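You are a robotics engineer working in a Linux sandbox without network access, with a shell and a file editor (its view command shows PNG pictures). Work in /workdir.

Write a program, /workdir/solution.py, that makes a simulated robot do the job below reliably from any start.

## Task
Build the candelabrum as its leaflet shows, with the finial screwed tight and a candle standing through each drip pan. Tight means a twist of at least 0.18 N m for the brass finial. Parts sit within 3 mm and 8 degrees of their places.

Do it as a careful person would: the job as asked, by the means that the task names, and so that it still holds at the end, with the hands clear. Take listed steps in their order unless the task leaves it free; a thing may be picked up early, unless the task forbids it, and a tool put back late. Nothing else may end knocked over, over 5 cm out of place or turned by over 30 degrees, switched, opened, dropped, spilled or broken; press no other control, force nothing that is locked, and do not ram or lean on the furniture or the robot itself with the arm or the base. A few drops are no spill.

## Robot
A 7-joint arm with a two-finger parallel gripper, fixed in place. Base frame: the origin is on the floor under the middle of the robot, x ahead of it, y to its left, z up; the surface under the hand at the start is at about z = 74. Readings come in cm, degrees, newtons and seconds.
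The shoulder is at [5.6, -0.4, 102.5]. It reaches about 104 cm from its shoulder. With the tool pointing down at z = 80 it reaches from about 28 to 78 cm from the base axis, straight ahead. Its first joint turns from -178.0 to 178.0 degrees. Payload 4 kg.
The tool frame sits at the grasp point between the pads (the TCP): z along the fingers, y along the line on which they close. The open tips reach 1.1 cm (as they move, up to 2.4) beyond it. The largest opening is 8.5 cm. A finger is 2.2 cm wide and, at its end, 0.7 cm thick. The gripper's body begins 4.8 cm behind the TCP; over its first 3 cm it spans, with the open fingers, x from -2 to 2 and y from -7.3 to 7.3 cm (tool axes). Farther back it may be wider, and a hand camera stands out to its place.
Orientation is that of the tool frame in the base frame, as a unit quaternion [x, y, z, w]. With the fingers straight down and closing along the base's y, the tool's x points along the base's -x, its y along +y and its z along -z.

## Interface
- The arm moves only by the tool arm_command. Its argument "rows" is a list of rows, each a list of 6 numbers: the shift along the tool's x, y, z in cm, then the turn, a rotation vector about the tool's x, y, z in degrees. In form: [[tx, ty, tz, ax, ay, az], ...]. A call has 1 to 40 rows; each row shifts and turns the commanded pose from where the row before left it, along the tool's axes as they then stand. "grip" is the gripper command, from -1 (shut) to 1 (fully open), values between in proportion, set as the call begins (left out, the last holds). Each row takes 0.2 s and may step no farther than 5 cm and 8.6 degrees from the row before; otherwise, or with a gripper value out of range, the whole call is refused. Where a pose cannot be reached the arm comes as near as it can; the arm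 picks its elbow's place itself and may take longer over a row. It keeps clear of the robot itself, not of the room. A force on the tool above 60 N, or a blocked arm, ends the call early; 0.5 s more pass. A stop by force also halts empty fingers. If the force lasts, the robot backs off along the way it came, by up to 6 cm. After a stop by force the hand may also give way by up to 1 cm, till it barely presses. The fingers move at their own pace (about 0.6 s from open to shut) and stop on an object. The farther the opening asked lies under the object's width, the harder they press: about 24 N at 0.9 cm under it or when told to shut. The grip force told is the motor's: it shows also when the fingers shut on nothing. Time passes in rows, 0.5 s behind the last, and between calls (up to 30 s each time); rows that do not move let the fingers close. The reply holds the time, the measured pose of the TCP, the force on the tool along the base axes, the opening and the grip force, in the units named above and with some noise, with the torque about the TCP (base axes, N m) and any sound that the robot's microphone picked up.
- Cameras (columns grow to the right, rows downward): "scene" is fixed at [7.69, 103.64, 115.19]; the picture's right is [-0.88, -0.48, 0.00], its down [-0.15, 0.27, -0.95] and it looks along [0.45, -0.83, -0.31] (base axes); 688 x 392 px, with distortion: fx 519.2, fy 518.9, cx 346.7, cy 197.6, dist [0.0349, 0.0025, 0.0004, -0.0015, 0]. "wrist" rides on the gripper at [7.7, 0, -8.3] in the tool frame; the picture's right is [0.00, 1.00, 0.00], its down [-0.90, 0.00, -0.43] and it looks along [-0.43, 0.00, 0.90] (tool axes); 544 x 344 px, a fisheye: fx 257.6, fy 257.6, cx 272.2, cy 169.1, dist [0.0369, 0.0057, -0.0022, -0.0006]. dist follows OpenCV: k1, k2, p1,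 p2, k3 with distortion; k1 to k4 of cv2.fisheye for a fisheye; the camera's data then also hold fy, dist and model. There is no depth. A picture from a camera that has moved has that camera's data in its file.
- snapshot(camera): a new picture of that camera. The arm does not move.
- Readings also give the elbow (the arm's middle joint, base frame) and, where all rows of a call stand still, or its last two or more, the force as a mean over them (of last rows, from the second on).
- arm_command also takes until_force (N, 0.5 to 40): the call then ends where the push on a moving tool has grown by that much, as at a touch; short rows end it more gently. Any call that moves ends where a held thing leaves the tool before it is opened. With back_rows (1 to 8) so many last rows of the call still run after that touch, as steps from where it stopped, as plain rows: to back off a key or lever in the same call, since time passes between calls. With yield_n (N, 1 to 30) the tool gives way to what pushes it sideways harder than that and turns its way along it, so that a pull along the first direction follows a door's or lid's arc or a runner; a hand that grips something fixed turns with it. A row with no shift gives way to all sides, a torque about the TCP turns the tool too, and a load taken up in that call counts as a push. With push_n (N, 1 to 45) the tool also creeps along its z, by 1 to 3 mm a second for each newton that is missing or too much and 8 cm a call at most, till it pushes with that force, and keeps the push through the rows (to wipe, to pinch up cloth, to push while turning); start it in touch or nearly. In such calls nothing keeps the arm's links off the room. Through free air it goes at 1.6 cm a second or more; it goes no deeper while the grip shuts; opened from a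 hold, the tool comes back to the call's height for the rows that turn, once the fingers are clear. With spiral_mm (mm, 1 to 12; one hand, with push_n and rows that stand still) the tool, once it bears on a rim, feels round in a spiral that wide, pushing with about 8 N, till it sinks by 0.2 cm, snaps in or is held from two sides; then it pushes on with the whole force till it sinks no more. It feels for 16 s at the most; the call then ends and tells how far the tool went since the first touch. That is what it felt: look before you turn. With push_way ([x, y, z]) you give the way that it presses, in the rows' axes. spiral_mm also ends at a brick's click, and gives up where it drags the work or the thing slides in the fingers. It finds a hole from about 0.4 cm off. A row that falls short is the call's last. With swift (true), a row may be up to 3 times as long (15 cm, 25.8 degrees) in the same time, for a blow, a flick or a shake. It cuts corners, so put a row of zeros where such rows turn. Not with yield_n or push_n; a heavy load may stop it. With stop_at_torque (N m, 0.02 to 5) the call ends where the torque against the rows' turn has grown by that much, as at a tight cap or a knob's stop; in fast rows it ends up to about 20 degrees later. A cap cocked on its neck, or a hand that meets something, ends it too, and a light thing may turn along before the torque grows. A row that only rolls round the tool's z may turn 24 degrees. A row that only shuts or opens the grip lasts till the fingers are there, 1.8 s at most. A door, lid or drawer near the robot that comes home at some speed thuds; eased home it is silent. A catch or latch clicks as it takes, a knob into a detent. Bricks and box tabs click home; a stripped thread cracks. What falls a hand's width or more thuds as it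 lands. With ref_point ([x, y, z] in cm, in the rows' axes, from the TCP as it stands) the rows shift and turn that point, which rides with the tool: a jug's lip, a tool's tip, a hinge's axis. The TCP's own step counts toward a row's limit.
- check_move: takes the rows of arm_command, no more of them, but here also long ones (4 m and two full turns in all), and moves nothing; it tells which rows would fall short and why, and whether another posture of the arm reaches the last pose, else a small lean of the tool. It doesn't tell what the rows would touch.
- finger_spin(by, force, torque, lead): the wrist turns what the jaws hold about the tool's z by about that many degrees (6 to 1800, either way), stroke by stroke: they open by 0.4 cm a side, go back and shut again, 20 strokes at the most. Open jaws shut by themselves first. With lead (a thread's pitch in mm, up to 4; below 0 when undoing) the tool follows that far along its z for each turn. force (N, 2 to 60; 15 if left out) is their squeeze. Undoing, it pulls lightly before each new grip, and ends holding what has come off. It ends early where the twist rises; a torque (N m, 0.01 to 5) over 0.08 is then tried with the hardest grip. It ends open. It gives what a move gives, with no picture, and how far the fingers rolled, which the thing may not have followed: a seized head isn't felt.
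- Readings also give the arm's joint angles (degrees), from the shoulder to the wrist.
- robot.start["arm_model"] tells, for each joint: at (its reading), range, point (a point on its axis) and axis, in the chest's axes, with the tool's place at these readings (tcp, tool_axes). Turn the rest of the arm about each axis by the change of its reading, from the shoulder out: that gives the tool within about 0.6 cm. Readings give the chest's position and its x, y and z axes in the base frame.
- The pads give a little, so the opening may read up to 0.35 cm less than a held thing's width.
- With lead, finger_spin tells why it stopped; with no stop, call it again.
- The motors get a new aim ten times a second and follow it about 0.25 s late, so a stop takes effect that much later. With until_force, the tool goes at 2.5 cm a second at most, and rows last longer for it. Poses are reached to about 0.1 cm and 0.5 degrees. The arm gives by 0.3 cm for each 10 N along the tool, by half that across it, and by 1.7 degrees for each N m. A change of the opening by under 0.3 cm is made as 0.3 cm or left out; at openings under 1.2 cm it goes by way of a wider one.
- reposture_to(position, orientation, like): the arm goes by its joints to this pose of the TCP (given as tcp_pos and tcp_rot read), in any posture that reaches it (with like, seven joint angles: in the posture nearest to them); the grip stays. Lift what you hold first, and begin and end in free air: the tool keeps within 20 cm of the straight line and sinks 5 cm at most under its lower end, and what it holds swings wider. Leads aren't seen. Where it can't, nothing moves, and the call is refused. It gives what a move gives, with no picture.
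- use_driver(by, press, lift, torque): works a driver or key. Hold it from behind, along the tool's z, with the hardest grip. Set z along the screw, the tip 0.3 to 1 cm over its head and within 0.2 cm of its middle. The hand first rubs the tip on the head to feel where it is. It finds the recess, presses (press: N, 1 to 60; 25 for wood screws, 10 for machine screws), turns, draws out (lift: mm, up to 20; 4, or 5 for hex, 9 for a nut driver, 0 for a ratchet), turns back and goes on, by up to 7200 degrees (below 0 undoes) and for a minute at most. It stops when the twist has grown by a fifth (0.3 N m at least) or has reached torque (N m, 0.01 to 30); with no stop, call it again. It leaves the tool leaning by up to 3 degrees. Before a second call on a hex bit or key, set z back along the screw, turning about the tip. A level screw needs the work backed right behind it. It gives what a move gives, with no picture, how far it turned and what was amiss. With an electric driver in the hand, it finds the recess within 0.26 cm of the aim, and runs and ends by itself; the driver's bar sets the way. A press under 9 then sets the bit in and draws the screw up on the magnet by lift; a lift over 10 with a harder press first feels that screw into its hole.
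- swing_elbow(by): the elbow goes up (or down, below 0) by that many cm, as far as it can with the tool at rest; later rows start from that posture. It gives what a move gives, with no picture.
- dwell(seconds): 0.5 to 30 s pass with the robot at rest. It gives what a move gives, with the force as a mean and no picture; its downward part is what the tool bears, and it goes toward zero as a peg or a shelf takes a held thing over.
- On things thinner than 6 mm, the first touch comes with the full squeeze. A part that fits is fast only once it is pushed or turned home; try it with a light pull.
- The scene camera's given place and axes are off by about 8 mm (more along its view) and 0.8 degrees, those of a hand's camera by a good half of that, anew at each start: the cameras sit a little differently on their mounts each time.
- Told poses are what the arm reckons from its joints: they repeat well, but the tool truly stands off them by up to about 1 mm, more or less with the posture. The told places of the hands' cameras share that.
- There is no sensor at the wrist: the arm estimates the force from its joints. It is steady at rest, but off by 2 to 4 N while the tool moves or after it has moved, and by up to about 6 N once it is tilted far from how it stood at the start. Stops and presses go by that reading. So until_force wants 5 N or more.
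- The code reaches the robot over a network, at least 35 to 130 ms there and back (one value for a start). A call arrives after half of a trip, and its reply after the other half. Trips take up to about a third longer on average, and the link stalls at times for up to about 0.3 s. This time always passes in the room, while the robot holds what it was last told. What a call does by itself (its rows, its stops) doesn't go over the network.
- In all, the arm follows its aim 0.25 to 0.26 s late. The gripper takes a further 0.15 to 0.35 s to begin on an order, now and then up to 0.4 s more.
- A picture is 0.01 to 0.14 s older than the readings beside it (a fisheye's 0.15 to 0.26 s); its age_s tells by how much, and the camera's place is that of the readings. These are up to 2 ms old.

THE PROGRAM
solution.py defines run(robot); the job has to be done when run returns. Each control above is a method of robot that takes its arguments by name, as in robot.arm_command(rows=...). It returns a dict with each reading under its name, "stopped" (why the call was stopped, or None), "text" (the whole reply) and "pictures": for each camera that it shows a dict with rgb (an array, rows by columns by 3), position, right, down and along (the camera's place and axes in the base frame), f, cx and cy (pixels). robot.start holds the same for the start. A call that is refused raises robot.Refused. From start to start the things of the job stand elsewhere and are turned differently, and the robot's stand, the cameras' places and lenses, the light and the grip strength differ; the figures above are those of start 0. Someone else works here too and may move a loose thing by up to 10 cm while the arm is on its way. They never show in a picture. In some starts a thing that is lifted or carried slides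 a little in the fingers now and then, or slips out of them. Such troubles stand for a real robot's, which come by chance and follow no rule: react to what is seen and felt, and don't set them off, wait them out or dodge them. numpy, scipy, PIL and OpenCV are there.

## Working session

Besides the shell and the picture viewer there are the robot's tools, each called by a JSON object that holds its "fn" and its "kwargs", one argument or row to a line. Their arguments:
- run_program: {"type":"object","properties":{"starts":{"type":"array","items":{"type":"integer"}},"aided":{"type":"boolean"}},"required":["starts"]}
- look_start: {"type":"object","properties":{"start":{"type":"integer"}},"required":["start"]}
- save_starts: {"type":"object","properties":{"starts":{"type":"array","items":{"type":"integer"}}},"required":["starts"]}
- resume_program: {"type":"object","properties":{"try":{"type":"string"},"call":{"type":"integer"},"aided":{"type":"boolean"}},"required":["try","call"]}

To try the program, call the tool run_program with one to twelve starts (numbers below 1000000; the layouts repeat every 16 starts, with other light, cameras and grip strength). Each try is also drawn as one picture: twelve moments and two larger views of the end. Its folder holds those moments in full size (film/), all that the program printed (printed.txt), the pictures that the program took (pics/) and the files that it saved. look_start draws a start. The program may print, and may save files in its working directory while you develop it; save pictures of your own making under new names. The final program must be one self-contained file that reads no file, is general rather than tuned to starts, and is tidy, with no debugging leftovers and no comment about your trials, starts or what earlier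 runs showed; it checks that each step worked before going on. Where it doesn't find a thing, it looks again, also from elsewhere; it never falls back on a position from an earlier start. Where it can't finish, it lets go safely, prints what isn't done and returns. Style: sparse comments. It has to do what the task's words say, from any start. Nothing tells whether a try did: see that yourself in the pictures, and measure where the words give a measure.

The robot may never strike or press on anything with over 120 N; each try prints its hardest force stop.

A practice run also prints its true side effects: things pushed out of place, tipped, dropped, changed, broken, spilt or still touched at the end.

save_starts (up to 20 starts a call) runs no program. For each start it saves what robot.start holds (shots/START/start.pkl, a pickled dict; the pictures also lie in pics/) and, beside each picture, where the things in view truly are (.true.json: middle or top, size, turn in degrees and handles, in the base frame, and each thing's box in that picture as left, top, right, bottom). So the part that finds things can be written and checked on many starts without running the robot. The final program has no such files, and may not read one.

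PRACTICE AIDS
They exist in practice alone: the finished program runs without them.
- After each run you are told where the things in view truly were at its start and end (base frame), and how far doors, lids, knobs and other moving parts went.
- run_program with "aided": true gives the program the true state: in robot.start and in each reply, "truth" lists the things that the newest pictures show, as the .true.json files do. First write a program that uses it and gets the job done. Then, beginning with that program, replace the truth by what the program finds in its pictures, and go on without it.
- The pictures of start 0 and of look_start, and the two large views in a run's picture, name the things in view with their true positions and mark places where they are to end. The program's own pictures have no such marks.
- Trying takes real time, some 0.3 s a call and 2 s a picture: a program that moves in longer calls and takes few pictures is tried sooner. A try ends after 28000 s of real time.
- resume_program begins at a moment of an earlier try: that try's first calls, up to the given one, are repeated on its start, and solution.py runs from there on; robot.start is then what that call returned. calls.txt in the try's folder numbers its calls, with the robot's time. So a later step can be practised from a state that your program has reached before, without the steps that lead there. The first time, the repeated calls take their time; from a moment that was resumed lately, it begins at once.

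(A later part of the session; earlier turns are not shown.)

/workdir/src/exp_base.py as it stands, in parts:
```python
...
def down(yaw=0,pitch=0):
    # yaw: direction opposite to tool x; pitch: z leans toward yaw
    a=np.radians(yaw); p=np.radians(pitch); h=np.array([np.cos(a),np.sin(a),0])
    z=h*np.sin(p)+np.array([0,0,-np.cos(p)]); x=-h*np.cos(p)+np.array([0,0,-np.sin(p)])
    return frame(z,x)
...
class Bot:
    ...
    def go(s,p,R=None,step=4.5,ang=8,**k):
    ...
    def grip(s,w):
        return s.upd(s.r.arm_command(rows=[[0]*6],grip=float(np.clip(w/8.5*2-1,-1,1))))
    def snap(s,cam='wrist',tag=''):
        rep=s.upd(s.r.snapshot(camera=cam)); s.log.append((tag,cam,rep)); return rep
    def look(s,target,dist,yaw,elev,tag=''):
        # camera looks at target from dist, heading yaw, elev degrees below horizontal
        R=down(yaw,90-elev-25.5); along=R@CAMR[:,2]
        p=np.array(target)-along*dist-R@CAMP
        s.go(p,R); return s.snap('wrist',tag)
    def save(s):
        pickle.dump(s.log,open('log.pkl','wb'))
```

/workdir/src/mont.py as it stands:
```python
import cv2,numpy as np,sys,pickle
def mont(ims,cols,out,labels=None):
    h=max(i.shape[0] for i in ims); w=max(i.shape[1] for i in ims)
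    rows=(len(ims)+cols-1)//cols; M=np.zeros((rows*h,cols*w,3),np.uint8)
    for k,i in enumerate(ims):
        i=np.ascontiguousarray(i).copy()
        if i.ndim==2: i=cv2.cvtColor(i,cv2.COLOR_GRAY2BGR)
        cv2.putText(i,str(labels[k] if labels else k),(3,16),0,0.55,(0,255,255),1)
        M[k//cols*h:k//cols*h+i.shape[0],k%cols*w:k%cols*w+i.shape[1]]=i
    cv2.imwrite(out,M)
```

View /workdir/v/a.png

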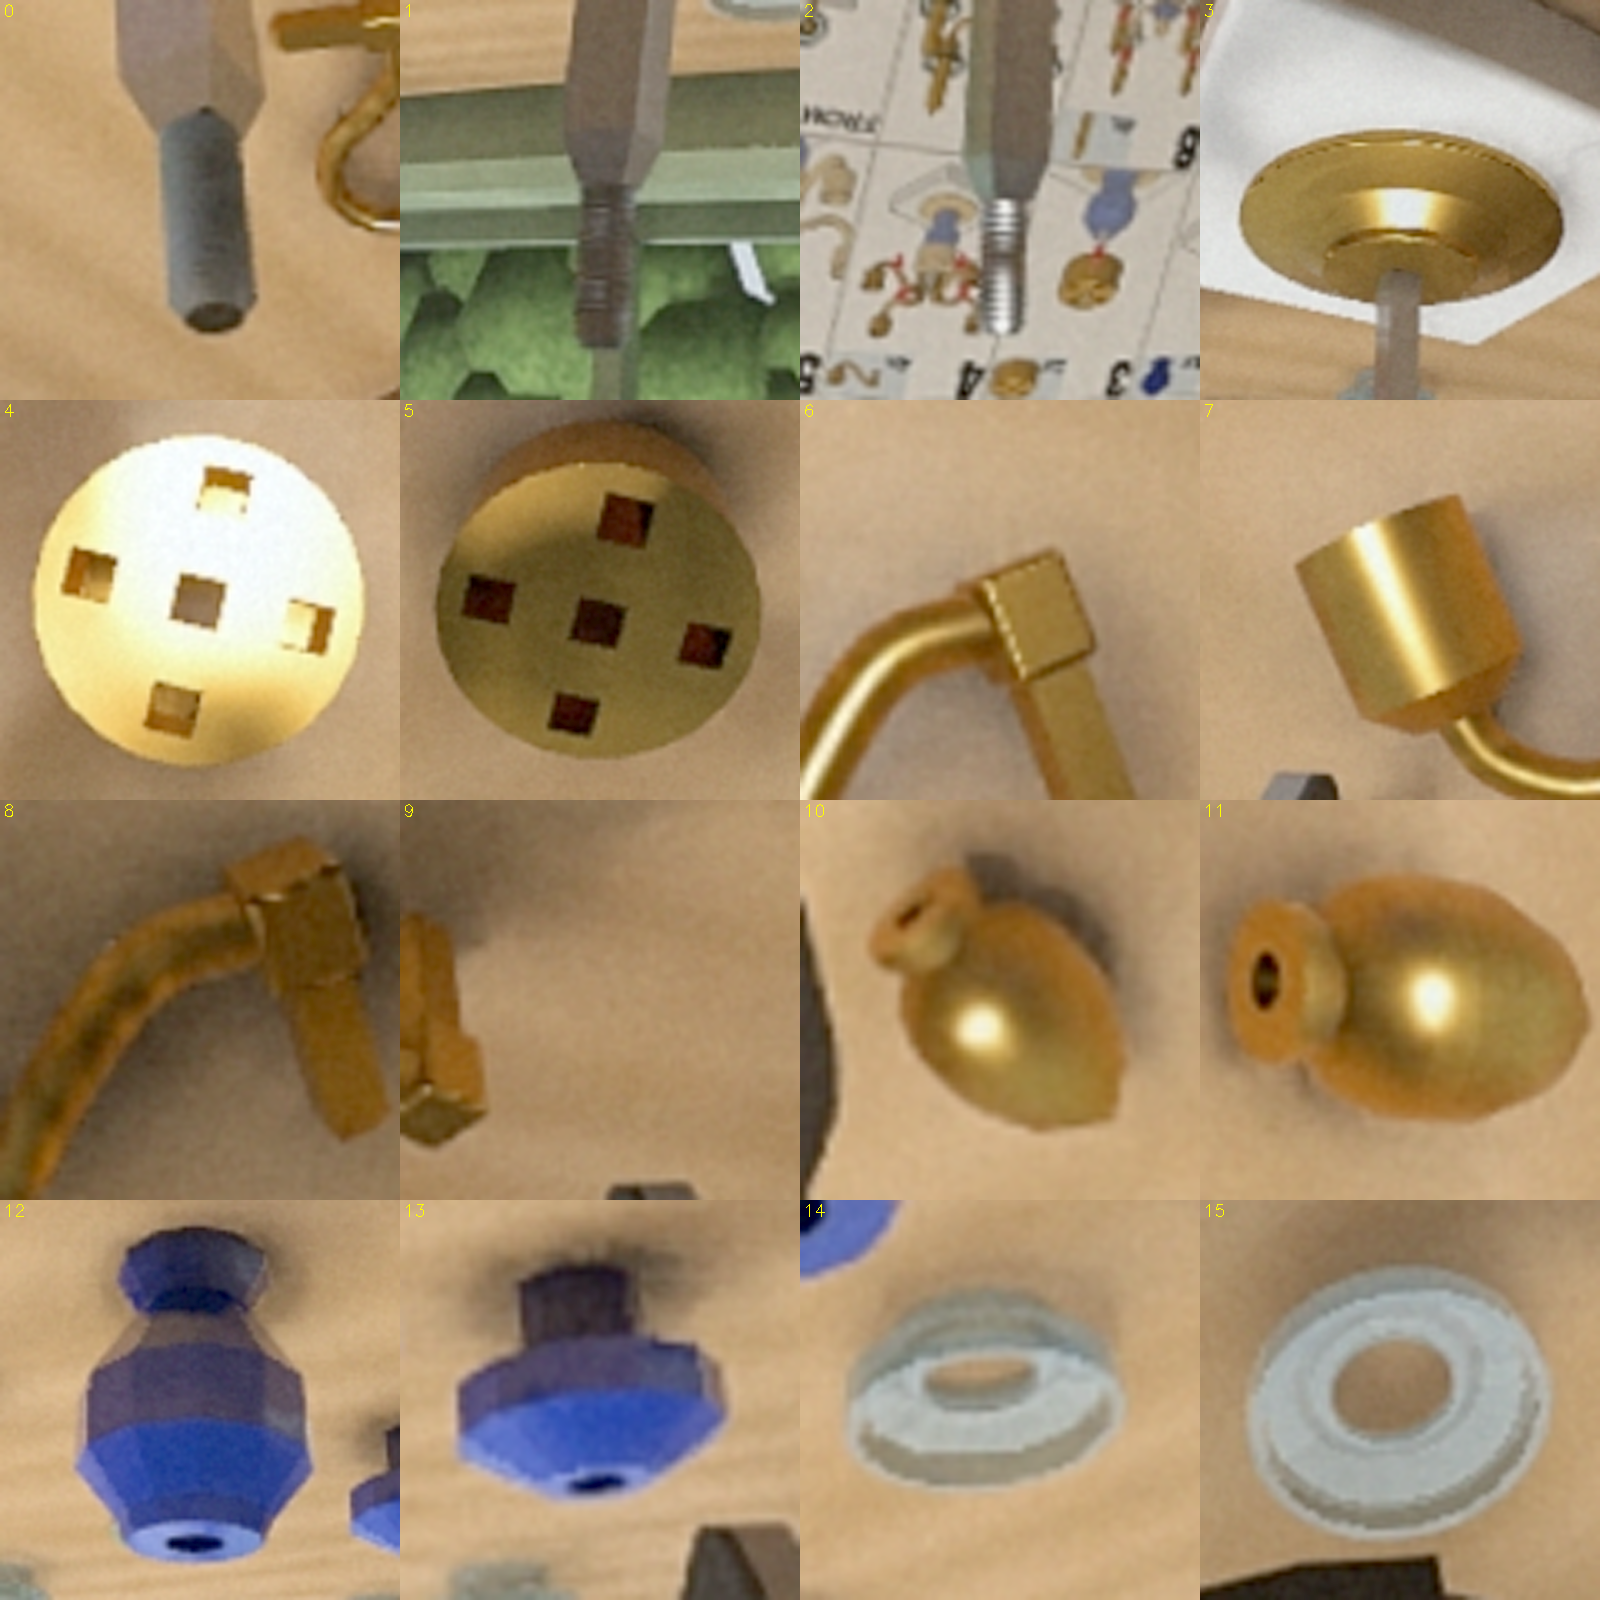

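View /workdir/v/b.png

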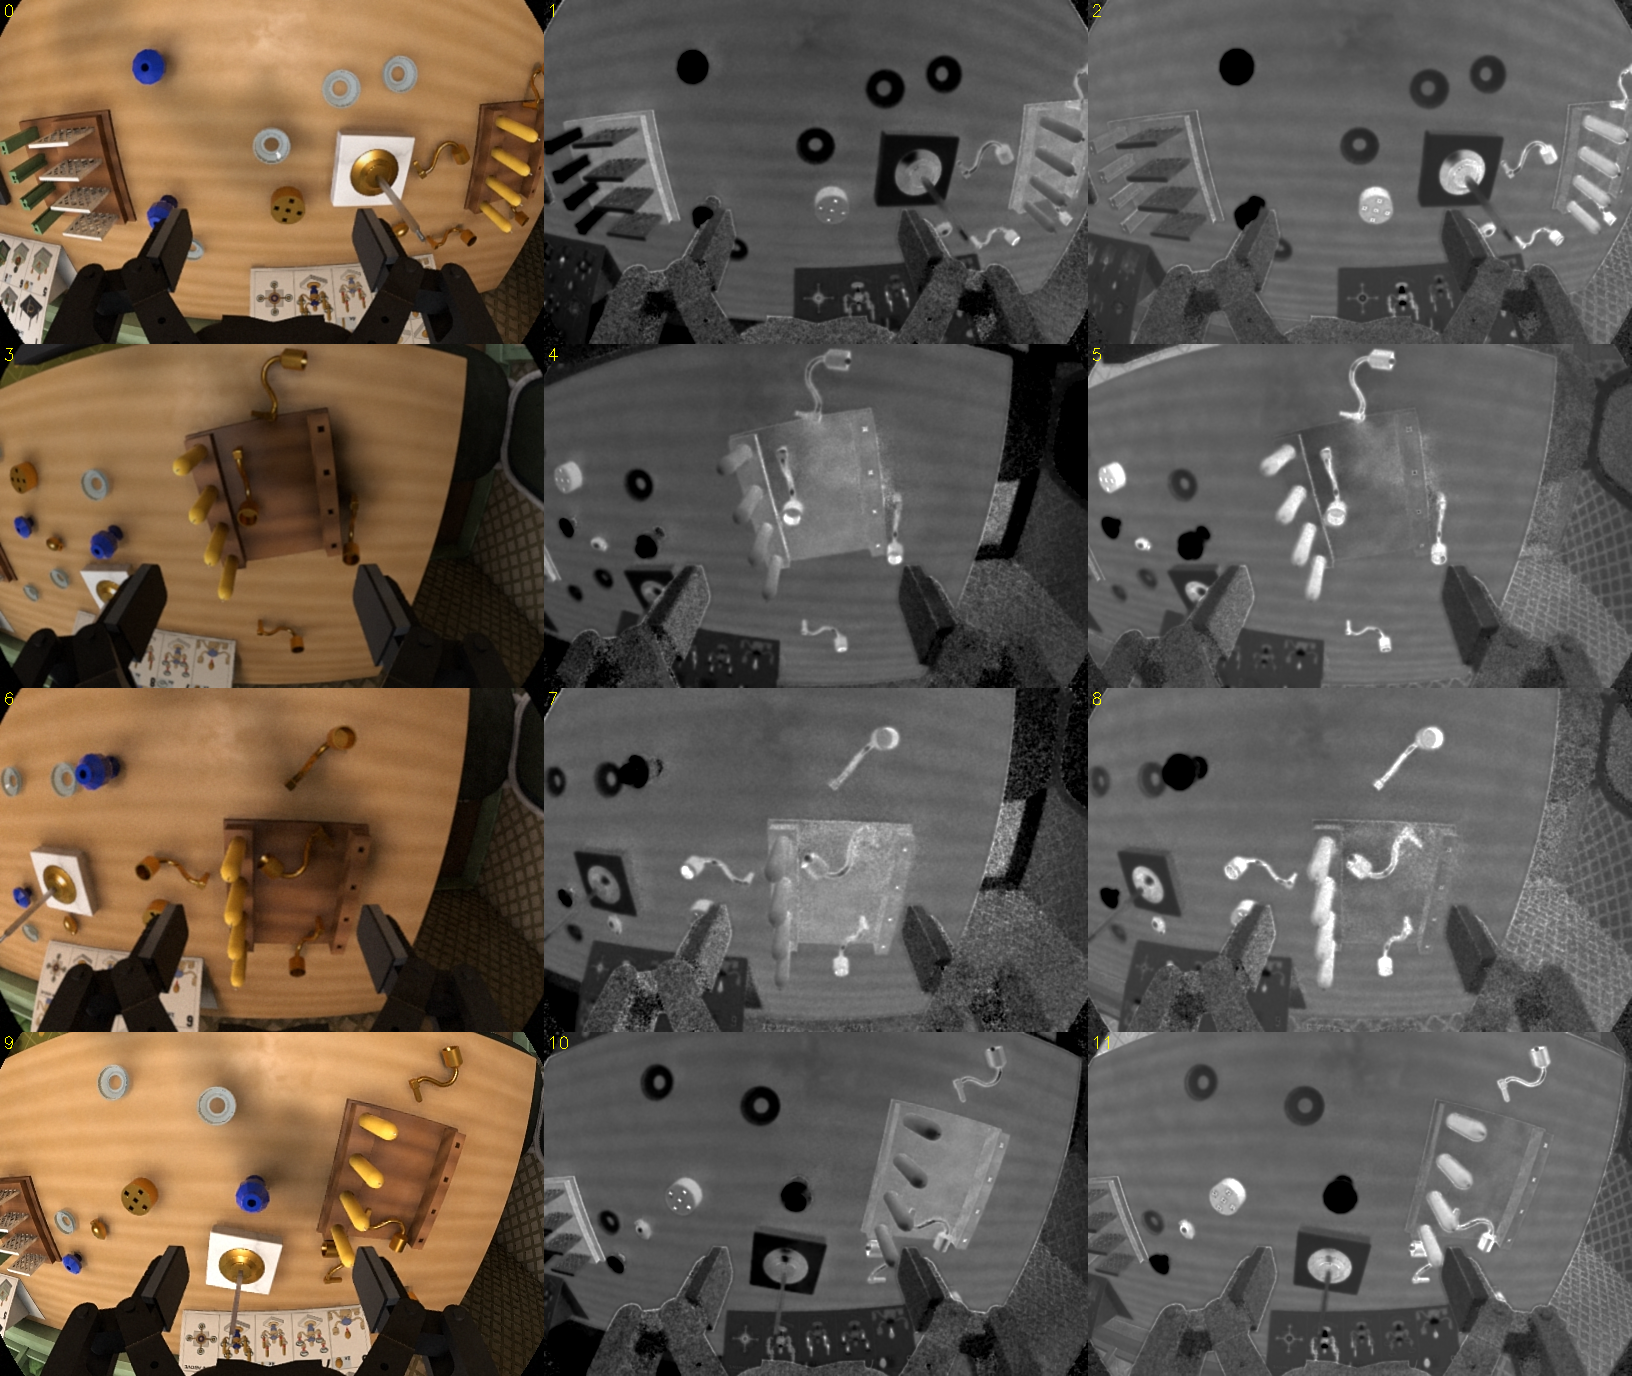

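```bash
cd /workdir && cat > src/cam0.py <<'E'
import numpy as np, cv2
def rays(p,uv):
    uv=np.asarray(uv,float).reshape(-1,1,2); K=np.array([[p['f'],0,p['cx']],[0,p['fy'],p['cy']],[0,0,1]])
    n=(cv2.fisheye.undistortPoints(uv,K,np.array(p['dist'])) if p['model']=='fisheye' else cv2.undistortPoints(uv,K,np.array(p['dist']))).reshape(-1,2)
    d=np.c_[n,np.ones(len(n))]@np.array([p['right'],p['down'],p['along']]); return d/np.linalg.norm(d,axis=1)[:,None]
def onz(p,uv,z):
    d=rays(p,uv); return p['position']+d*((z-p['position'][2])/d[:,2])[:,None]
def proj(p,X):
    K=np.array([[p['f'],0,p['cx']],[0,p['fy'],p['cy']],[0,0,1]]); c=(np.asarray(X,float).reshape(-1,3)-p['position'])@np.array([p['right'],p['down'],p['along']]).T
    z=np.zeros(3)
    return (cv2.fisheye.projectPoints(c[:,None],z,z,K,np.array(p['dist']))[0] if p['model']=='fisheye' else cv2.projectPoints(c,z,z,K,np.array(p['dist']))[0]).reshape(-1,2)
E
python3 -c "
import sys,pickle; sys.path.insert(0,'src')
from cam0 import *
L=pickle.load(open('runs/003_start7/log.pkl','rb'))
print(onz(L[14][2]['pictures']['wrist'],[[216,233],[201,217]],75.5), onz(L[13][2]['pictures']['wrist'],[[440,45],[408,42]],75.5))
"
cat > src/e3.py <<'E'
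def run(robot):
    b=Bot(robot); sc=robot.start['pictures']['scene']
    P=sc['position']; A=sc['along']
    show=P+np.array([A[0],A[1],0])/np.hypot(*A[:2])*17+[0,0,-1.5]
    def find(name,near):
        tr=b.snap('scene','find')['truth']
        return min((np.array(t['centre']) for t in tr if t['name']==name),key=lambda c:np.linalg.norm(c[:2]-near))
    def job(c,z,yaw,w,tag,poses,wo=8.5):
        b.go([c[0],c[1],100],down(yaw,0)) if np.hypot(c[0],c[1])<68 else b.go([c[0]*.85,c[1]*.85,100],down(yaw,0))
        b.grip(wo)
        b.go([c[0],c[1],z+7]); b.snap('wrist',tag+'_pre'); b.go([c[0],c[1],z],step=2)
        r=b.grip(0); r=b.r.dwell(seconds=.5); print(tag,r['opening'],r['grasp_force'],r['force'])
        b.snap('wrist',tag+'_grip')
        b.go([c[0],c[1],z+10],step=2); r=b.r.dwell(seconds=1); print('   lifted',r['opening'],r['force'],r['wrist_torque'])
        b.go([c[0]*.8,c[1]*.8,104]); b.go([45,-5,108],down(0,0))
        for y,pt,off in poses:
            b.go(show+off,down(y,pt)); b.r.dwell(seconds=.5); b.snap('scene',tag); b.snap('wrist',tag)
        b.go([45,-5,108],down(0,0)); b.go([c[0]*.8,c[1]*.8,104],down(yaw,0)); b.go([c[0],c[1],z+7]); b.go([c[0],c[1],z+.05],step=1.5); b.grip(wo); b.go([c[0],c[1],z+10]); b.go([c[0]*.8,c[1]*.8,102])
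    ps=[(-88,0,[0,0,0]),(-88,35,[0,0,-4])]
    job(np.array([62.5,20.3]),77.0,20,3,'finial',[(-88,0,[0,0,0])])
    job(find('glass drip pan',[69,32]),77.3,25,5.6,'pan',ps+[(-88,65,[0,0,-5])])
    job(find('blue glass crown',[62,38]),78.2,-20,5.2,'crown',ps)
    job(find('blue glass stem',[57,28]),79.8,-10,5,'stem',ps)
    job(find('brass arm hub',[60,10]),77.3,0,5.8,'hub',[(-88,0,[0,0,0]),(-88,65,[0,0,-5])])
    job(find('short yellow candle',[22,54]),85,59,2.1,'candle',[(-88,0,[0,0,2]),(-88,0,[0,0,7])],5)
    b.save()
E
cat src/exp_base.py src/e3.py > solution.py
```

```text
[[64.62393975 22.5153766  75.5       ]
 [62.81161814 21.30826114 75.5       ]] [[64.6761095  22.19876533 75.5       ]
 [62.71931703 20.86492786 75.5       ]]
```

```bash
cd /workdir && python3 - <<'E'
s=open('src/e3.py').read()
s=s.replace("    job(np.array([62.5,20.3]),77.0,20,3,'finial',[(-88,0,[0,0,0])])\n","""    b.go([50,10,100],down(0,0))
    for yw,el in [(33,88),(33,65),(-57,88),(-57,60),(-57,35),(0,45),(33,35)]:
        b.look([64.5,22.2,75.5],13.5,yw,el,'fin')
    b.go([58,18,90],down(33,0))
    job(np.array([64.9,22.5]),76.9,33,3,'finial',[(-88,0,[0,0,0]),(-20,0,[0,0,0])])
""")
open('src/e3.py','w').write(s)
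E
cat src/exp_base.py src/e3.py > solution.py
```

```text
(no output)
```

{"fn": "run_program", "kwargs": {
  "starts": [7],
  "aided": true
}}

```text
start 7: the program ran to its end; ended at 246 s after 187 calls; force stops 0; side effects: none; picture: runs/004_start7/film.png
truly, at the start (base frame, cm): marble base middle [49.0, 42.5, 83.7], turned -135.0 degrees; blue glass stem middle [56.8, 27.8, 77.3], turned -132.0 degrees; brass arm hub middle [59.8, 9.8, 75.6], turned -14.0 degrees; blue glass crown middle [62.8, 38.0, 76.0], turned -46.0 degrees; brass candle arm middle [4.9, 58.9, 76.7], turned -63.0 degrees; glass drip pan middle [84.6, 27.3, 75.0], turned -175.0 degrees; short yellow candle middle [22.5, 54.4, 80.7], turned -31.0 degrees; brass candle arm middle [15.4, 65.7, 78.5], turned -31.0 degrees; glass drip pan middle [69.3, 32.1, 75.0], turned 34.0 degrees; short yellow candle middle [25.6, 59.5, 80.7], turned -31.0 degrees; brass candle arm middle [38.8, 52.1, 75.1], turned 108.0 degrees; glass drip pan middle [83.7, 48.9, 75.0], turned 169.0 degrees; short yellow candle middle [28.7, 64.7, 80.7], turned -31.0 degrees; brass candle arm middle [28.5, 41.2, 75.1], turned -6.0 degrees; glass drip pan middle [57.8, 52.1, 75.0], turned 160.0 degrees; short yellow candle middle [31.8, 69.8, 80.7], turned -31.0 degrees
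truly, at the end (base frame, cm): marble base middle [46.2, 34.9, 83.7], turned -143.0 degrees; blue glass stem middle [56.8, 27.7, 77.3], turned -136.0 degrees; brass arm hub middle [59.8, 9.8, 75.6], turned -14.0 degrees; blue glass crown middle [62.8, 38.0, 76.0], turned -37.0 degrees; brass candle arm middle [4.9, 58.9, 76.7], turned -63.0 degrees; glass drip pan middle [84.6, 27.3, 75.0], turned -175.0 degrees; short yellow candle middle [22.6, 54.3, 80.7], turned -18.0 degrees; brass candle arm middle [15.4, 65.7, 78.5], turned -31.0 degrees; glass drip pan middle [69.4, 31.9, 75.0], turned 38.0 degrees; short yellow candle middle [25.6, 59.5, 80.7], turned -31.0 degrees; brass candle arm middle [38.8, 52.1, 75.1], turned 108.0 degrees; glass drip pan middle [83.7, 48.9, 75.0], turned 169.0 degrees; short yellow candle middle [28.7, 64.7, 80.7], turned -31.0 degrees; brass candle arm middle [28.5, 41.2, 75.1], turned -6.0 degrees; glass drip pan middle [57.8, 52.1, 75.0], turned 160.0 degrees; short yellow candle middle [31.8, 69.8, 80.7], turned -31.0 degrees
GO [67.26 23.99 78.31] -> [63.94, 21.35, 82.5] None [-1.3, 1.4, 1.5]
finial 2.77 32.7 [-0.7, -0.1, 1.3]
   lifted 2.77 [-1.0, 0.5, -1.0] [-0.13, -0.1, 0.0]
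pan 5.51 32.8 [-1.0, 0.1, 0.9]
   lifted 5.51 [-1.1, 0.9, 0.7] [-0.19, -0.05, -0.06]
crown 5.15 31.5 [-0.9, 0.1, 1.1]
   lifted 5.15 [-1.8, 0.5, -0.6] [-0.11, -0.29, 0.04]
GO [ 44.96 -27.14 112.88] -> [44.79, -27.1, 112.6] None [-1.1, 2.0, -0.3]
stem 5.0 33.1 [-0.9, 0.4, 1.5]
   lifted 5.0 [-0.4, 1.1, -2.3] [0.02, 0.08, -0.04]
GO [ 44.96 -27.14 112.88] -> [44.66, -27.11, 112.69] None [-1.5, 1.8, -1.3]
GO [ 44.96 -27.14 108.88] -> [44.71, -27.06, 108.72] None [-0.9, 0.5, -1.8]
hub 5.76 32.8 [-1.1, 0.6, 1.2]
   lifted 5.76 [-1.4, -0.4, -4.6] [0.19, 0.0, -0.05]
GO [ 44.96 -27.14 112.88] -> [44.62, -27.11, 112.72] None [-1.3, 2.0, -3.3]
GO [ 44.96 -27.14 107.88] -> [44.69, -27.04, 107.65] None [-1.8, -0.7, -3.4]
GO [np.float64(22.5), np.float64(54.4), 100] -> [22.6, 54.69, 99.66] None [-0.7, -0.2, 1.6]
GO [np.float64(22.5), np.float64(54.4), 92] -> [22.79, 54.63, 91.67] None [-1.3, 1.2, 1.5]
GO [np.float64(22.5), np.float64(54.4), 85] -> [22.71, 54.68, 84.71] None [-1.3, 1.1, 0.9]
candle 2.09 33.2 [-0.9, 1.1, 0.7]
GO [np.float64(22.5), np.float64(54.4), 95] -> [22.78, 54.73, 94.77] None [-1.7, 0.0, -0.5]
   lifted 2.09 [-1.6, -0.2, -0.2] [0.18, -0.17, -0.17]
GO [np.float64(18.0), np.float64(43.52), 104] -> [18.16, 43.81, 103.75] None [-0.8, 1.3, 0.1]
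GO [ 44.96 -27.14 114.88] -> [44.7, -27.02, 114.73] None [-1.7, 2.3, -0.2]
GO [ 44.96 -27.14 119.88] -> [44.66, -26.92, 119.73] None [-0.9, 0.6, -1.0]
GO [45, -5, 108] -> [44.82, -4.82, 107.84] None [-1.3, 0.4, -0.1]
GO [np.float64(18.0), np.float64(43.52), 104] -> [18.23, 43.77, 103.77] None [-0.3, -0.6, 0.4]
GO [np.float64(22.5), np.float64(54.4), 92] -> [22.78, 54.66, 91.75] None [-1.1, -1.1, -0.3]
GO [np.float64(22.5), np.float64(54.4), 85.05] -> [22.8, 54.65, 84.93] None [-1.3, 0.0, -0.3]
GO [np.float64(22.5), np.float64(54.4), 95] -> [22.75, 54.67, 94.84] None [-0.8, 1.8, -0.6]
GO [np.float64(18.0), np.float64(43.52), 102] -> [18.2, 43.84, 101.85] None [-0.9, 0.5, -0.6]
```

```bash
cd /workdir; cat runs/004_start7/printed.txt; python3 -c "
import sys; sys.path.insert(0,'src')
from mont import *
L=pickle.load(open('runs/004_start7/log.pkl','rb'))
print([(i,t,c[0]) for i,(t,c,r) in enumerate(L)])
I=[i for i,(t,c,r) in enumerate(L) if c=='scene' and t!='find']
g=[L[i][2]['pictures']['scene']['rgb'][:,150:540,::-1] for i in I]
g=[np.uint8(255*(i/255.)**.7) for i in g]
mont(g,5,'v/a.png',I)
"
```

```text
GO [67.26 23.99 78.31] -> [63.94, 21.35, 82.5] None [-1.3, 1.4, 1.5]
finial 2.77 32.7 [-0.7, -0.1, 1.3]
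   lifted 2.77 [-1.0, 0.5, -1.0] [-0.13, -0.1, 0.0]
pan 5.51 32.8 [-1.0, 0.1, 0.9]
   lifted 5.51 [-1.1, 0.9, 0.7] [-0.19, -0.05, -0.06]
crown 5.15 31.5 [-0.9, 0.1, 1.1]
   lifted 5.15 [-1.8, 0.5, -0.6] [-0.11, -0.29, 0.04]
GO [ 44.96 -27.14 112.88] -> [44.79, -27.1, 112.6] None [-1.1, 2.0, -0.3]
stem 5.0 33.1 [-0.9, 0.4, 1.5]
   lifted 5.0 [-0.4, 1.1, -2.3] [0.02, 0.08, -0.04]
GO [ 44.96 -27.14 112.88] -> [44.66, -27.11, 112.69] None [-1.5, 1.8, -1.3]
GO [ 44.96 -27.14 108.88] -> [44.71, -27.06, 108.72] None [-0.9, 0.5, -1.8]
hub 5.76 32.8 [-1.1, 0.6, 1.2]
   lifted 5.76 [-1.4, -0.4, -4.6] [0.19, 0.0, -0.05]
GO [ 44.96 -27.14 112.88] -> [44.62, -27.11, 112.72] None [-1.3, 2.0, -3.3]
GO [ 44.96 -27.14 107.88] -> [44.69, -27.04, 107.65] None [-1.8, -0.7, -3.4]
GO [np.float64(22.5), np.float64(54.4), 100] -> [22.6, 54.69, 99.66] None [-0.7, -0.2, 1.6]
GO [np.float64(22.5), np.float64(54.4), 92] -> [22.79, 54.63, 91.67] None [-1.3, 1.2, 1.5]
GO [np.float64(22.5), np.float64(54.4), 85] -> [22.71, 54.68, 84.71] None [-1.3, 1.1, 0.9]
candle 2.09 33.2 [-0.9, 1.1, 0.7]
GO [np.float64(22.5), np.float64(54.4), 95] -> [22.78, 54.73, 94.77] None [-1.7, 0.0, -0.5]
   lifted 2.09 [-1.6, -0.2, -0.2] [0.18, -0.17, -0.17]
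GO [np.float64(18.0), np.float64(43.52), 104] -> [18.16, 43.81, 103.75] None [-0.8, 1.3, 0.1]
GO [ 44.96 -27.14 114.88] -> [44.7, -27.02, 114.73] None [-1.7, 2.3, -0.2]
GO [ 44.96 -27.14 119.88] -> [44.66, -26.92, 119.73] None [-0.9, 0.6, -1.0]
GO [45, -5, 108] -> [44.82, -4.82, 107.84] None [-1.3, 0.4, -0.1]
GO [np.float64(18.0), np.float64(43.52), 104] -> [18.23, 43.77, 103.77] None [-0.3, -0.6, 0.4]
GO [np.float64(22.5), np.float64(54.4), 92] -> [22.78, 54.66, 91.75] None [-1.1, -1.1, -0.3]
GO [np.float64(22.5), np.float64(54.4), 85.05] -> [22.8, 54.65, 84.93] None [-1.3, 0.0, -0.3]
GO [np.float64(22.5), np.float64(54.4), 95] -> [22.75, 54.67, 94.84] None [-0.8, 1.8, -0.6]
GO [np.float64(18.0), np.float64(43.52), 102] -> [18.2, 43.84, 101.85] None [-0.9, 0.5, -0.6]
[(0, 'fin', 'w'), (1, 'fin', 'w'), (2, 'fin', 'w'), (3, 'fin', 'w'), (4, 'fin', 'w'), (5, 'fin', 'w'), (6, 'fin', 'w'), (7, 'finial_pre', 'w'), (8, 'finial_grip', 'w'), (9, 'finial', 's'), (10, 'finial', 'w'), (11, 'finial', 's'), (12, 'finial', 'w'), (13, 'find', 's'), (14, 'pan_pre', 'w'), (15, 'pan_grip', 'w'), (16, 'pan', 's'), (17, 'pan', 'w'), (18, 'pan', 's'), (19, 'pan', 'w'), (20, 'pan', 's'), (21, 'pan', 'w'), (22, 'find', 's'), (23, 'crown_pre', 'w'), (24, 'crown_grip', 'w'), (25, 'crown', 's'), (26, 'crown', 'w'), (27, 'crown', 's'), (28, 'crown', 'w'), (29, 'find', 's'), (30, 'stem_pre', 'w'), (31, 'stem_grip', 'w'), (32, 'stem', 's'), (33, 'stem', 'w'), (34, 'stem', 's'), (35, 'stem', 'w'), (36, 'find', 's'), (37, 'hub_pre', 'w'), (38, 'hub_grip', 'w'), (39, 'hub', 's'), (40, 'hub', 'w'), (41, 'hub', 's'), (42, 'hub', 'w'), (43, 'find', 's'), (44, 'candle_pre', 'w'), (45, 'candle_grip', 'w'), (46, 'candle', 's'), (47, 'candle', 'w'), (48, 'candle', 's'), (49, 'candle', 'w')]
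```

View /workdir/v/a.png

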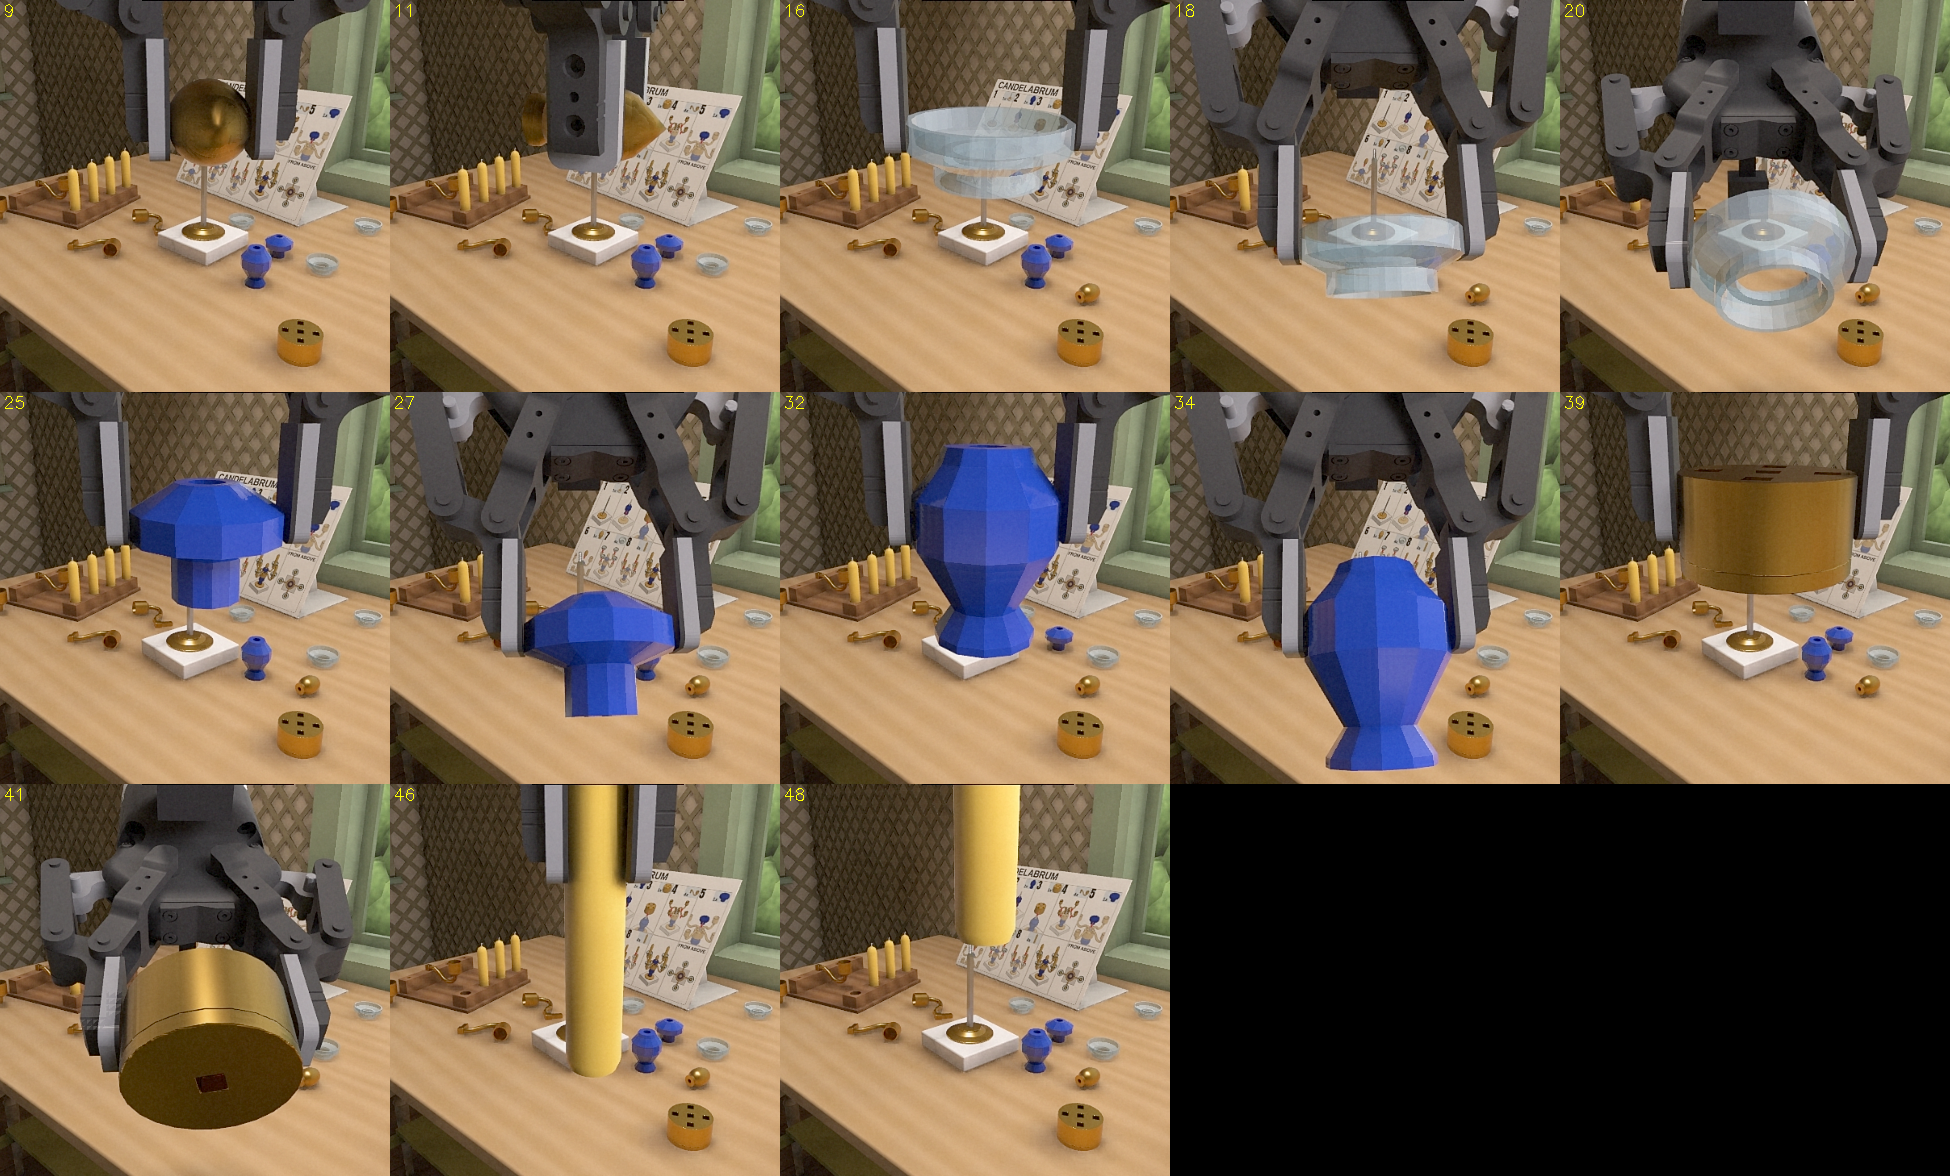

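```bash
cd /workdir
cat > src/p1_geometry.py <<'E'
"""Builds the candelabrum: looks with the hand camera, fits models of the parts, plans each grasp and seats it by feel."""
import itertools

import cv2
import numpy as np
from scipy import ndimage
from scipy.spatial import cKDTree
from scipy.spatial.transform import Rotation

UP = np.array([0.0, 0.0, 1.0])


class Trouble(Exception):
    """A step did not work; the caller may look again and retry."""


# ---------------------------------------------------------------- poses

def unit(v):
    v = np.asarray(v, float)
    return v / (np.linalg.norm(v, axis=-1, keepdims=True) + 1e-12)


def pose(at=(0, 0, 0), axes=np.eye(3)):
    T = np.eye(4)
    T[:3, :3], T[:3, 3] = axes, at
    return T


def turn(x=0.0, y=0.0, z=0.0):
    return pose(axes=Rotation.from_rotvec([x, y, z], degrees=True).as_matrix())


def shift(x=0.0, y=0.0, z=0.0):
    return pose((x, y, z))


def inverse(T):
    return pose(-T[:3, :3].T @ T[:3, 3], T[:3, :3].T)


def apply(T, points):
    return np.asarray(points, float) @ T[:3, :3].T + T[:3, 3]


def axes_from(z, x):
    z = unit(z)
    x = unit(np.asarray(x, float) - z * np.dot(x, z))
    return np.column_stack([x, np.cross(z, x), z])


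def heading(degrees):
    return np.array([np.cos(np.radians(degrees)), np.sin(np.radians(degrees)), 0.0])


def bearing(v):
    return float(np.degrees(np.arctan2(v[1], v[0])))


def angle_between(a, b):
    return float(np.degrees(np.arccos(np.clip(unit(a) @ unit(b), -1, 1))))


def rotation_between(A, B):
    return Rotation.from_matrix(B[:3, :3] @ A[:3, :3].T).as_rotvec(degrees=True)


def gap(A, B):
    return float(np.linalg.norm(A[:3, 3] - B[:3, 3])), float(np.linalg.norm(rotation_between(A, B)))


def blend(A, B, t):
    spin = turn(*(t * rotation_between(A, B)))
    return pose(A[:3, 3] + t * (B[:3, 3] - A[:3, 3]), spin[:3, :3] @ A[:3, :3])


def spun(T, rotation, about):
    return pose(about) @ turn(*rotation) @ pose(-np.asarray(about, float)) @ T


def raised(T, height):
    return shift(z=height) @ T


# ---------------------------------------------------------------- meshes

def loft(rings, closed=False):
    rings = np.asarray(rings, float)
    count, n = rings.shape[:2]
    faces = []
    for i in range(count if closed else count - 1):
        for j in range(n):
            a, b = i * n + j, i * n + (j + 1) % n
            c, d = (i + 1) % count * n + (j + 1) % n, (i + 1) % count * n + j
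            faces += [(a, b, c), (a, c, d)]
    if not closed:
        last = (count - 1) * n
        for j in range(1, n - 1):
            faces += [(0, j + 1, j), (last, last + j, last + j + 1)]
    return rings.reshape(-1, 3), np.array(faces)


def lathe(profile, sides=32, closed=False, at=np.eye(4)):
    a = (np.arange(sides) + 0.5) * 2 * np.pi / sides
    grow = 2 ** 0.5 if sides == 4 else np.pi / sides / np.sin(np.pi / sides)
    rings = [np.c_[r * grow * np.cos(a), r * grow * np.sin(a), np.full(sides, z)] for r, z in profile]
    return loft(apply(at, rings), closed)


def block(low, high, at=np.eye(4)):
    (x0, y0, z0), (x1, y1, z1) = low, high
    return loft(apply(at, [[(x0, y0, z), (x1, y0, z), (x1, y1, z), (x0, y1, z)] for z in (z0, z1)]))


def pipe(path, radius, sides=12):
    a = np.arange(sides)[:, None] * 2 * np.pi / sides
    side = np.array([0.0, 1.0, 0.0])
    along = unit(np.gradient(path, axis=0))
    return loft([p + radius * (np.cos(a) * side + np.sin(a) * np.cross(t, side)) for p, t in zip(path, along)])


def square(x, y, z, half):
    return np.array([(x - half, y - half, z), (x + half, y - half, z), (x + half, y + half, z), (x - half, y + half, z)])


def circle(x, y, z, radius, sides=24):
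    return np.array([heading(a) * radius + (x, y, z) for a in np.arange(sides) * 360 / sides])


class Shape:
    """A mesh with its edges; marks are (loop, facing) pairs for the mouths of holes."""

    def __init__(self, pieces, marks=(), crease=40):
        starts = np.cumsum([0] + [len(v) for v, _ in pieces])
        self.vertices = np.vstack([v for v, _ in pieces])
        self.corners = self.vertices[np.vstack([f + s for (_, f), s in zip(pieces, starts)])]
        a, b, c = self.corners.transpose(1, 0, 2)
        self.normals = unit(np.cross(b - a, c - a))
        self.areas = np.linalg.norm(np.cross(b - a, c - a), axis=1) / 2
        shared = {}
        for k, face in enumerate(np.vstack([f + s for (_, f), s in zip(pieces, starts)])):
            for i in range(3):
                shared.setdefault(tuple(sorted((face[i], face[i - 1]))), []).append(k)
        ends = [self.vertices[list(edge)] for edge in shared]
        sides = [self.normals[faces] for faces in shared.values()]
        sharp = [n @ m < np.cos(np.radians(crease)) for n, m in sides]
        for loop, facing in marks:
            ends += [np.array([loop[i - 1], loop[i]]) for i in range(len(loop))]
            sides += [np.array([facing, facing], float)] * len(loop)
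            sharp += [True] * len(loop)
        self.ends, self.sides, self.sharp = np.array(ends), np.array(sides), np.array(sharp)
        self.middle = (self.vertices.min(0) + self.vertices.max(0)) / 2
        self.radius = np.linalg.norm(self.vertices - self.middle, axis=1).max()

    def skin(self, spacing):
        rng = np.random.default_rng(0)
        count = int(self.areas.sum() / spacing ** 2 * 8) + 1
        faces = rng.choice(len(self.areas), count, p=self.areas / self.areas.sum())
        points = np.einsum('nk,nkd->nd', rng.dirichlet([0.6] * 3, count), self.corners[faces])
        points = np.vstack([self.vertices, points])
        return points[np.unique(np.floor(points / spacing).astype(int), axis=0, return_index=True)[1]]

    def depth(self, eye, rays):
        """How far along each ray from eye the first face lies, in units of the ray."""
        corners = self.corners - eye
        offset = np.einsum('nd,nd->n', corners[:, 0], self.normals)
        facing = offset < -1e-9
        result = np.full(len(rays), np.inf)
        aim = self.middle - eye
        near = np.linalg.norm(np.cross(unit(rays), aim), axis=1) <= self.radius
        if facing.any() and near.any():
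            a, b, c = corners[facing].transpose(1, 0, 2)
            d = rays[near]
            hit = (d @ np.cross(a, b).T <= 0) & (d @ np.cross(b, c).T <= 0) & (d @ np.cross(c, a).T <= 0)
            slope = np.minimum(d @ self.normals[facing].T, -1e-12)
            result[near] = np.where(hit, offset[facing] / slope, np.inf).min(1)
        return result

    def outline(self, eye, spacing):
        """Points on the edges that may show from eye: place, direction, outward normal, whether on the silhouette."""
        middle = self.ends.mean(1)
        sight = unit(eye - middle)
        facing = np.einsum('nkd,nd->nk', self.sides, sight)
        rim = (facing[:, 0] > 0) != (facing[:, 1] > 0)
        span = self.ends[:, 1] - self.ends[:, 0]
        seen = np.linalg.norm(np.cross(span, sight), axis=1)
        use = (rim | self.sharp & (facing.min(1) > 0.15)) & (seen > 0.4 * np.linalg.norm(span, axis=1))
        index = np.flatnonzero(use)
        if not len(index):
            return np.zeros((0, 3)), np.zeros((0, 3)), np.zeros((0, 3)), np.zeros(0, bool)
        total = np.cumsum(seen[index])
        marks = np.arange(spacing / 2, total[-1], spacing)
        which = np.searchsorted(total, marks)
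        edge = index[which]
        t = 1 - (total[which] - marks) / seen[edge]
        points = self.ends[edge, 0] + span[edge] * t[:, None]
        return points, unit(span[edge]), unit(self.sides[edge].sum(1)), rim[edge]
E
cat > src/meas.py <<'E'
import sys,pickle; sys.path.insert(0,'/workdir/src')
from p1_geometry import *
from cam0 import *
from mont import mont
def rect(p,T,ext,res=0.02):
    # resample picture onto plane z=0 of T
    xs=np.arange(ext[0],ext[1],res); ys=np.arange(ext[3],ext[2],-res)
    X,Y=np.meshgrid(xs,ys); P=apply(T,np.c_[X.ravel(),Y.ravel(),0*X.ravel()])
    uv=proj(p,P).reshape(*X.shape,2).astype(np.float32)
    im=cv2.remap(p['rgb'][:,:,::-1],uv[...,0],uv[...,1],cv2.INTER_CUBIC)
    im=np.uint8(255*(im/255.)**.75)
    for x in range(int(np.ceil(ext[0])),int(np.floor(ext[1]))+1):
        for y in range(int(np.ceil(ext[2])),int(np.floor(ext[3]))+1):
            c=(int((x-ext[0])/res),int((ext[3]-y)/res)); cv2.drawMarker(im,c,(0,0,255) if x==0 or y==0 else (255,255,0),0,7,1)
    return im
E
cat > /tmp/m1.py <<'E'
import sys; sys.path.insert(0,'/workdir/src')
from meas import *
A=pickle.load(open('/workdir/runs/003_start7/log.pkl','rb')); B=pickle.load(open('/workdir/runs/004_start7/log.pkl','rb'))
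W=lambda L,i:L[i][2]['pictures'][L[i][1]]
ims=[]
T=pose([28.5,41.2,75.0])@turn(z=-6)
ims.append(rect(W(A,31),T,(-6.5,6.5,-4.5,4.5),0.0145))
T=pose([64.5,22.2,75.4])@turn(z=33)
ims.append(np.hstack([rect(W(B,i),T,(-3.2,3.2,-4.5,4.5),0.0145) for i in (0,2)]))
T=pose([47.9,33.6,74])@turn(z=70-90)@turn(x=90)
ims.append(np.hstack([rect(W(A,25),T,(-8,8,-2,10),0.02)]))
ims.append(np.hstack([rect(W(A,i),pose([47.9,33.6,74])@turn(z=bearing(np.array([47.9,33.6,74])-W(A,i)['position'])-90)@turn(x=90),(-1.5,1.5,15,21),0.01) for i in (22,21,23)]))
mont(ims,2,'/workdir/v/a.png')
E
python3 /tmp/m1.py
```

```text
(no output)
```

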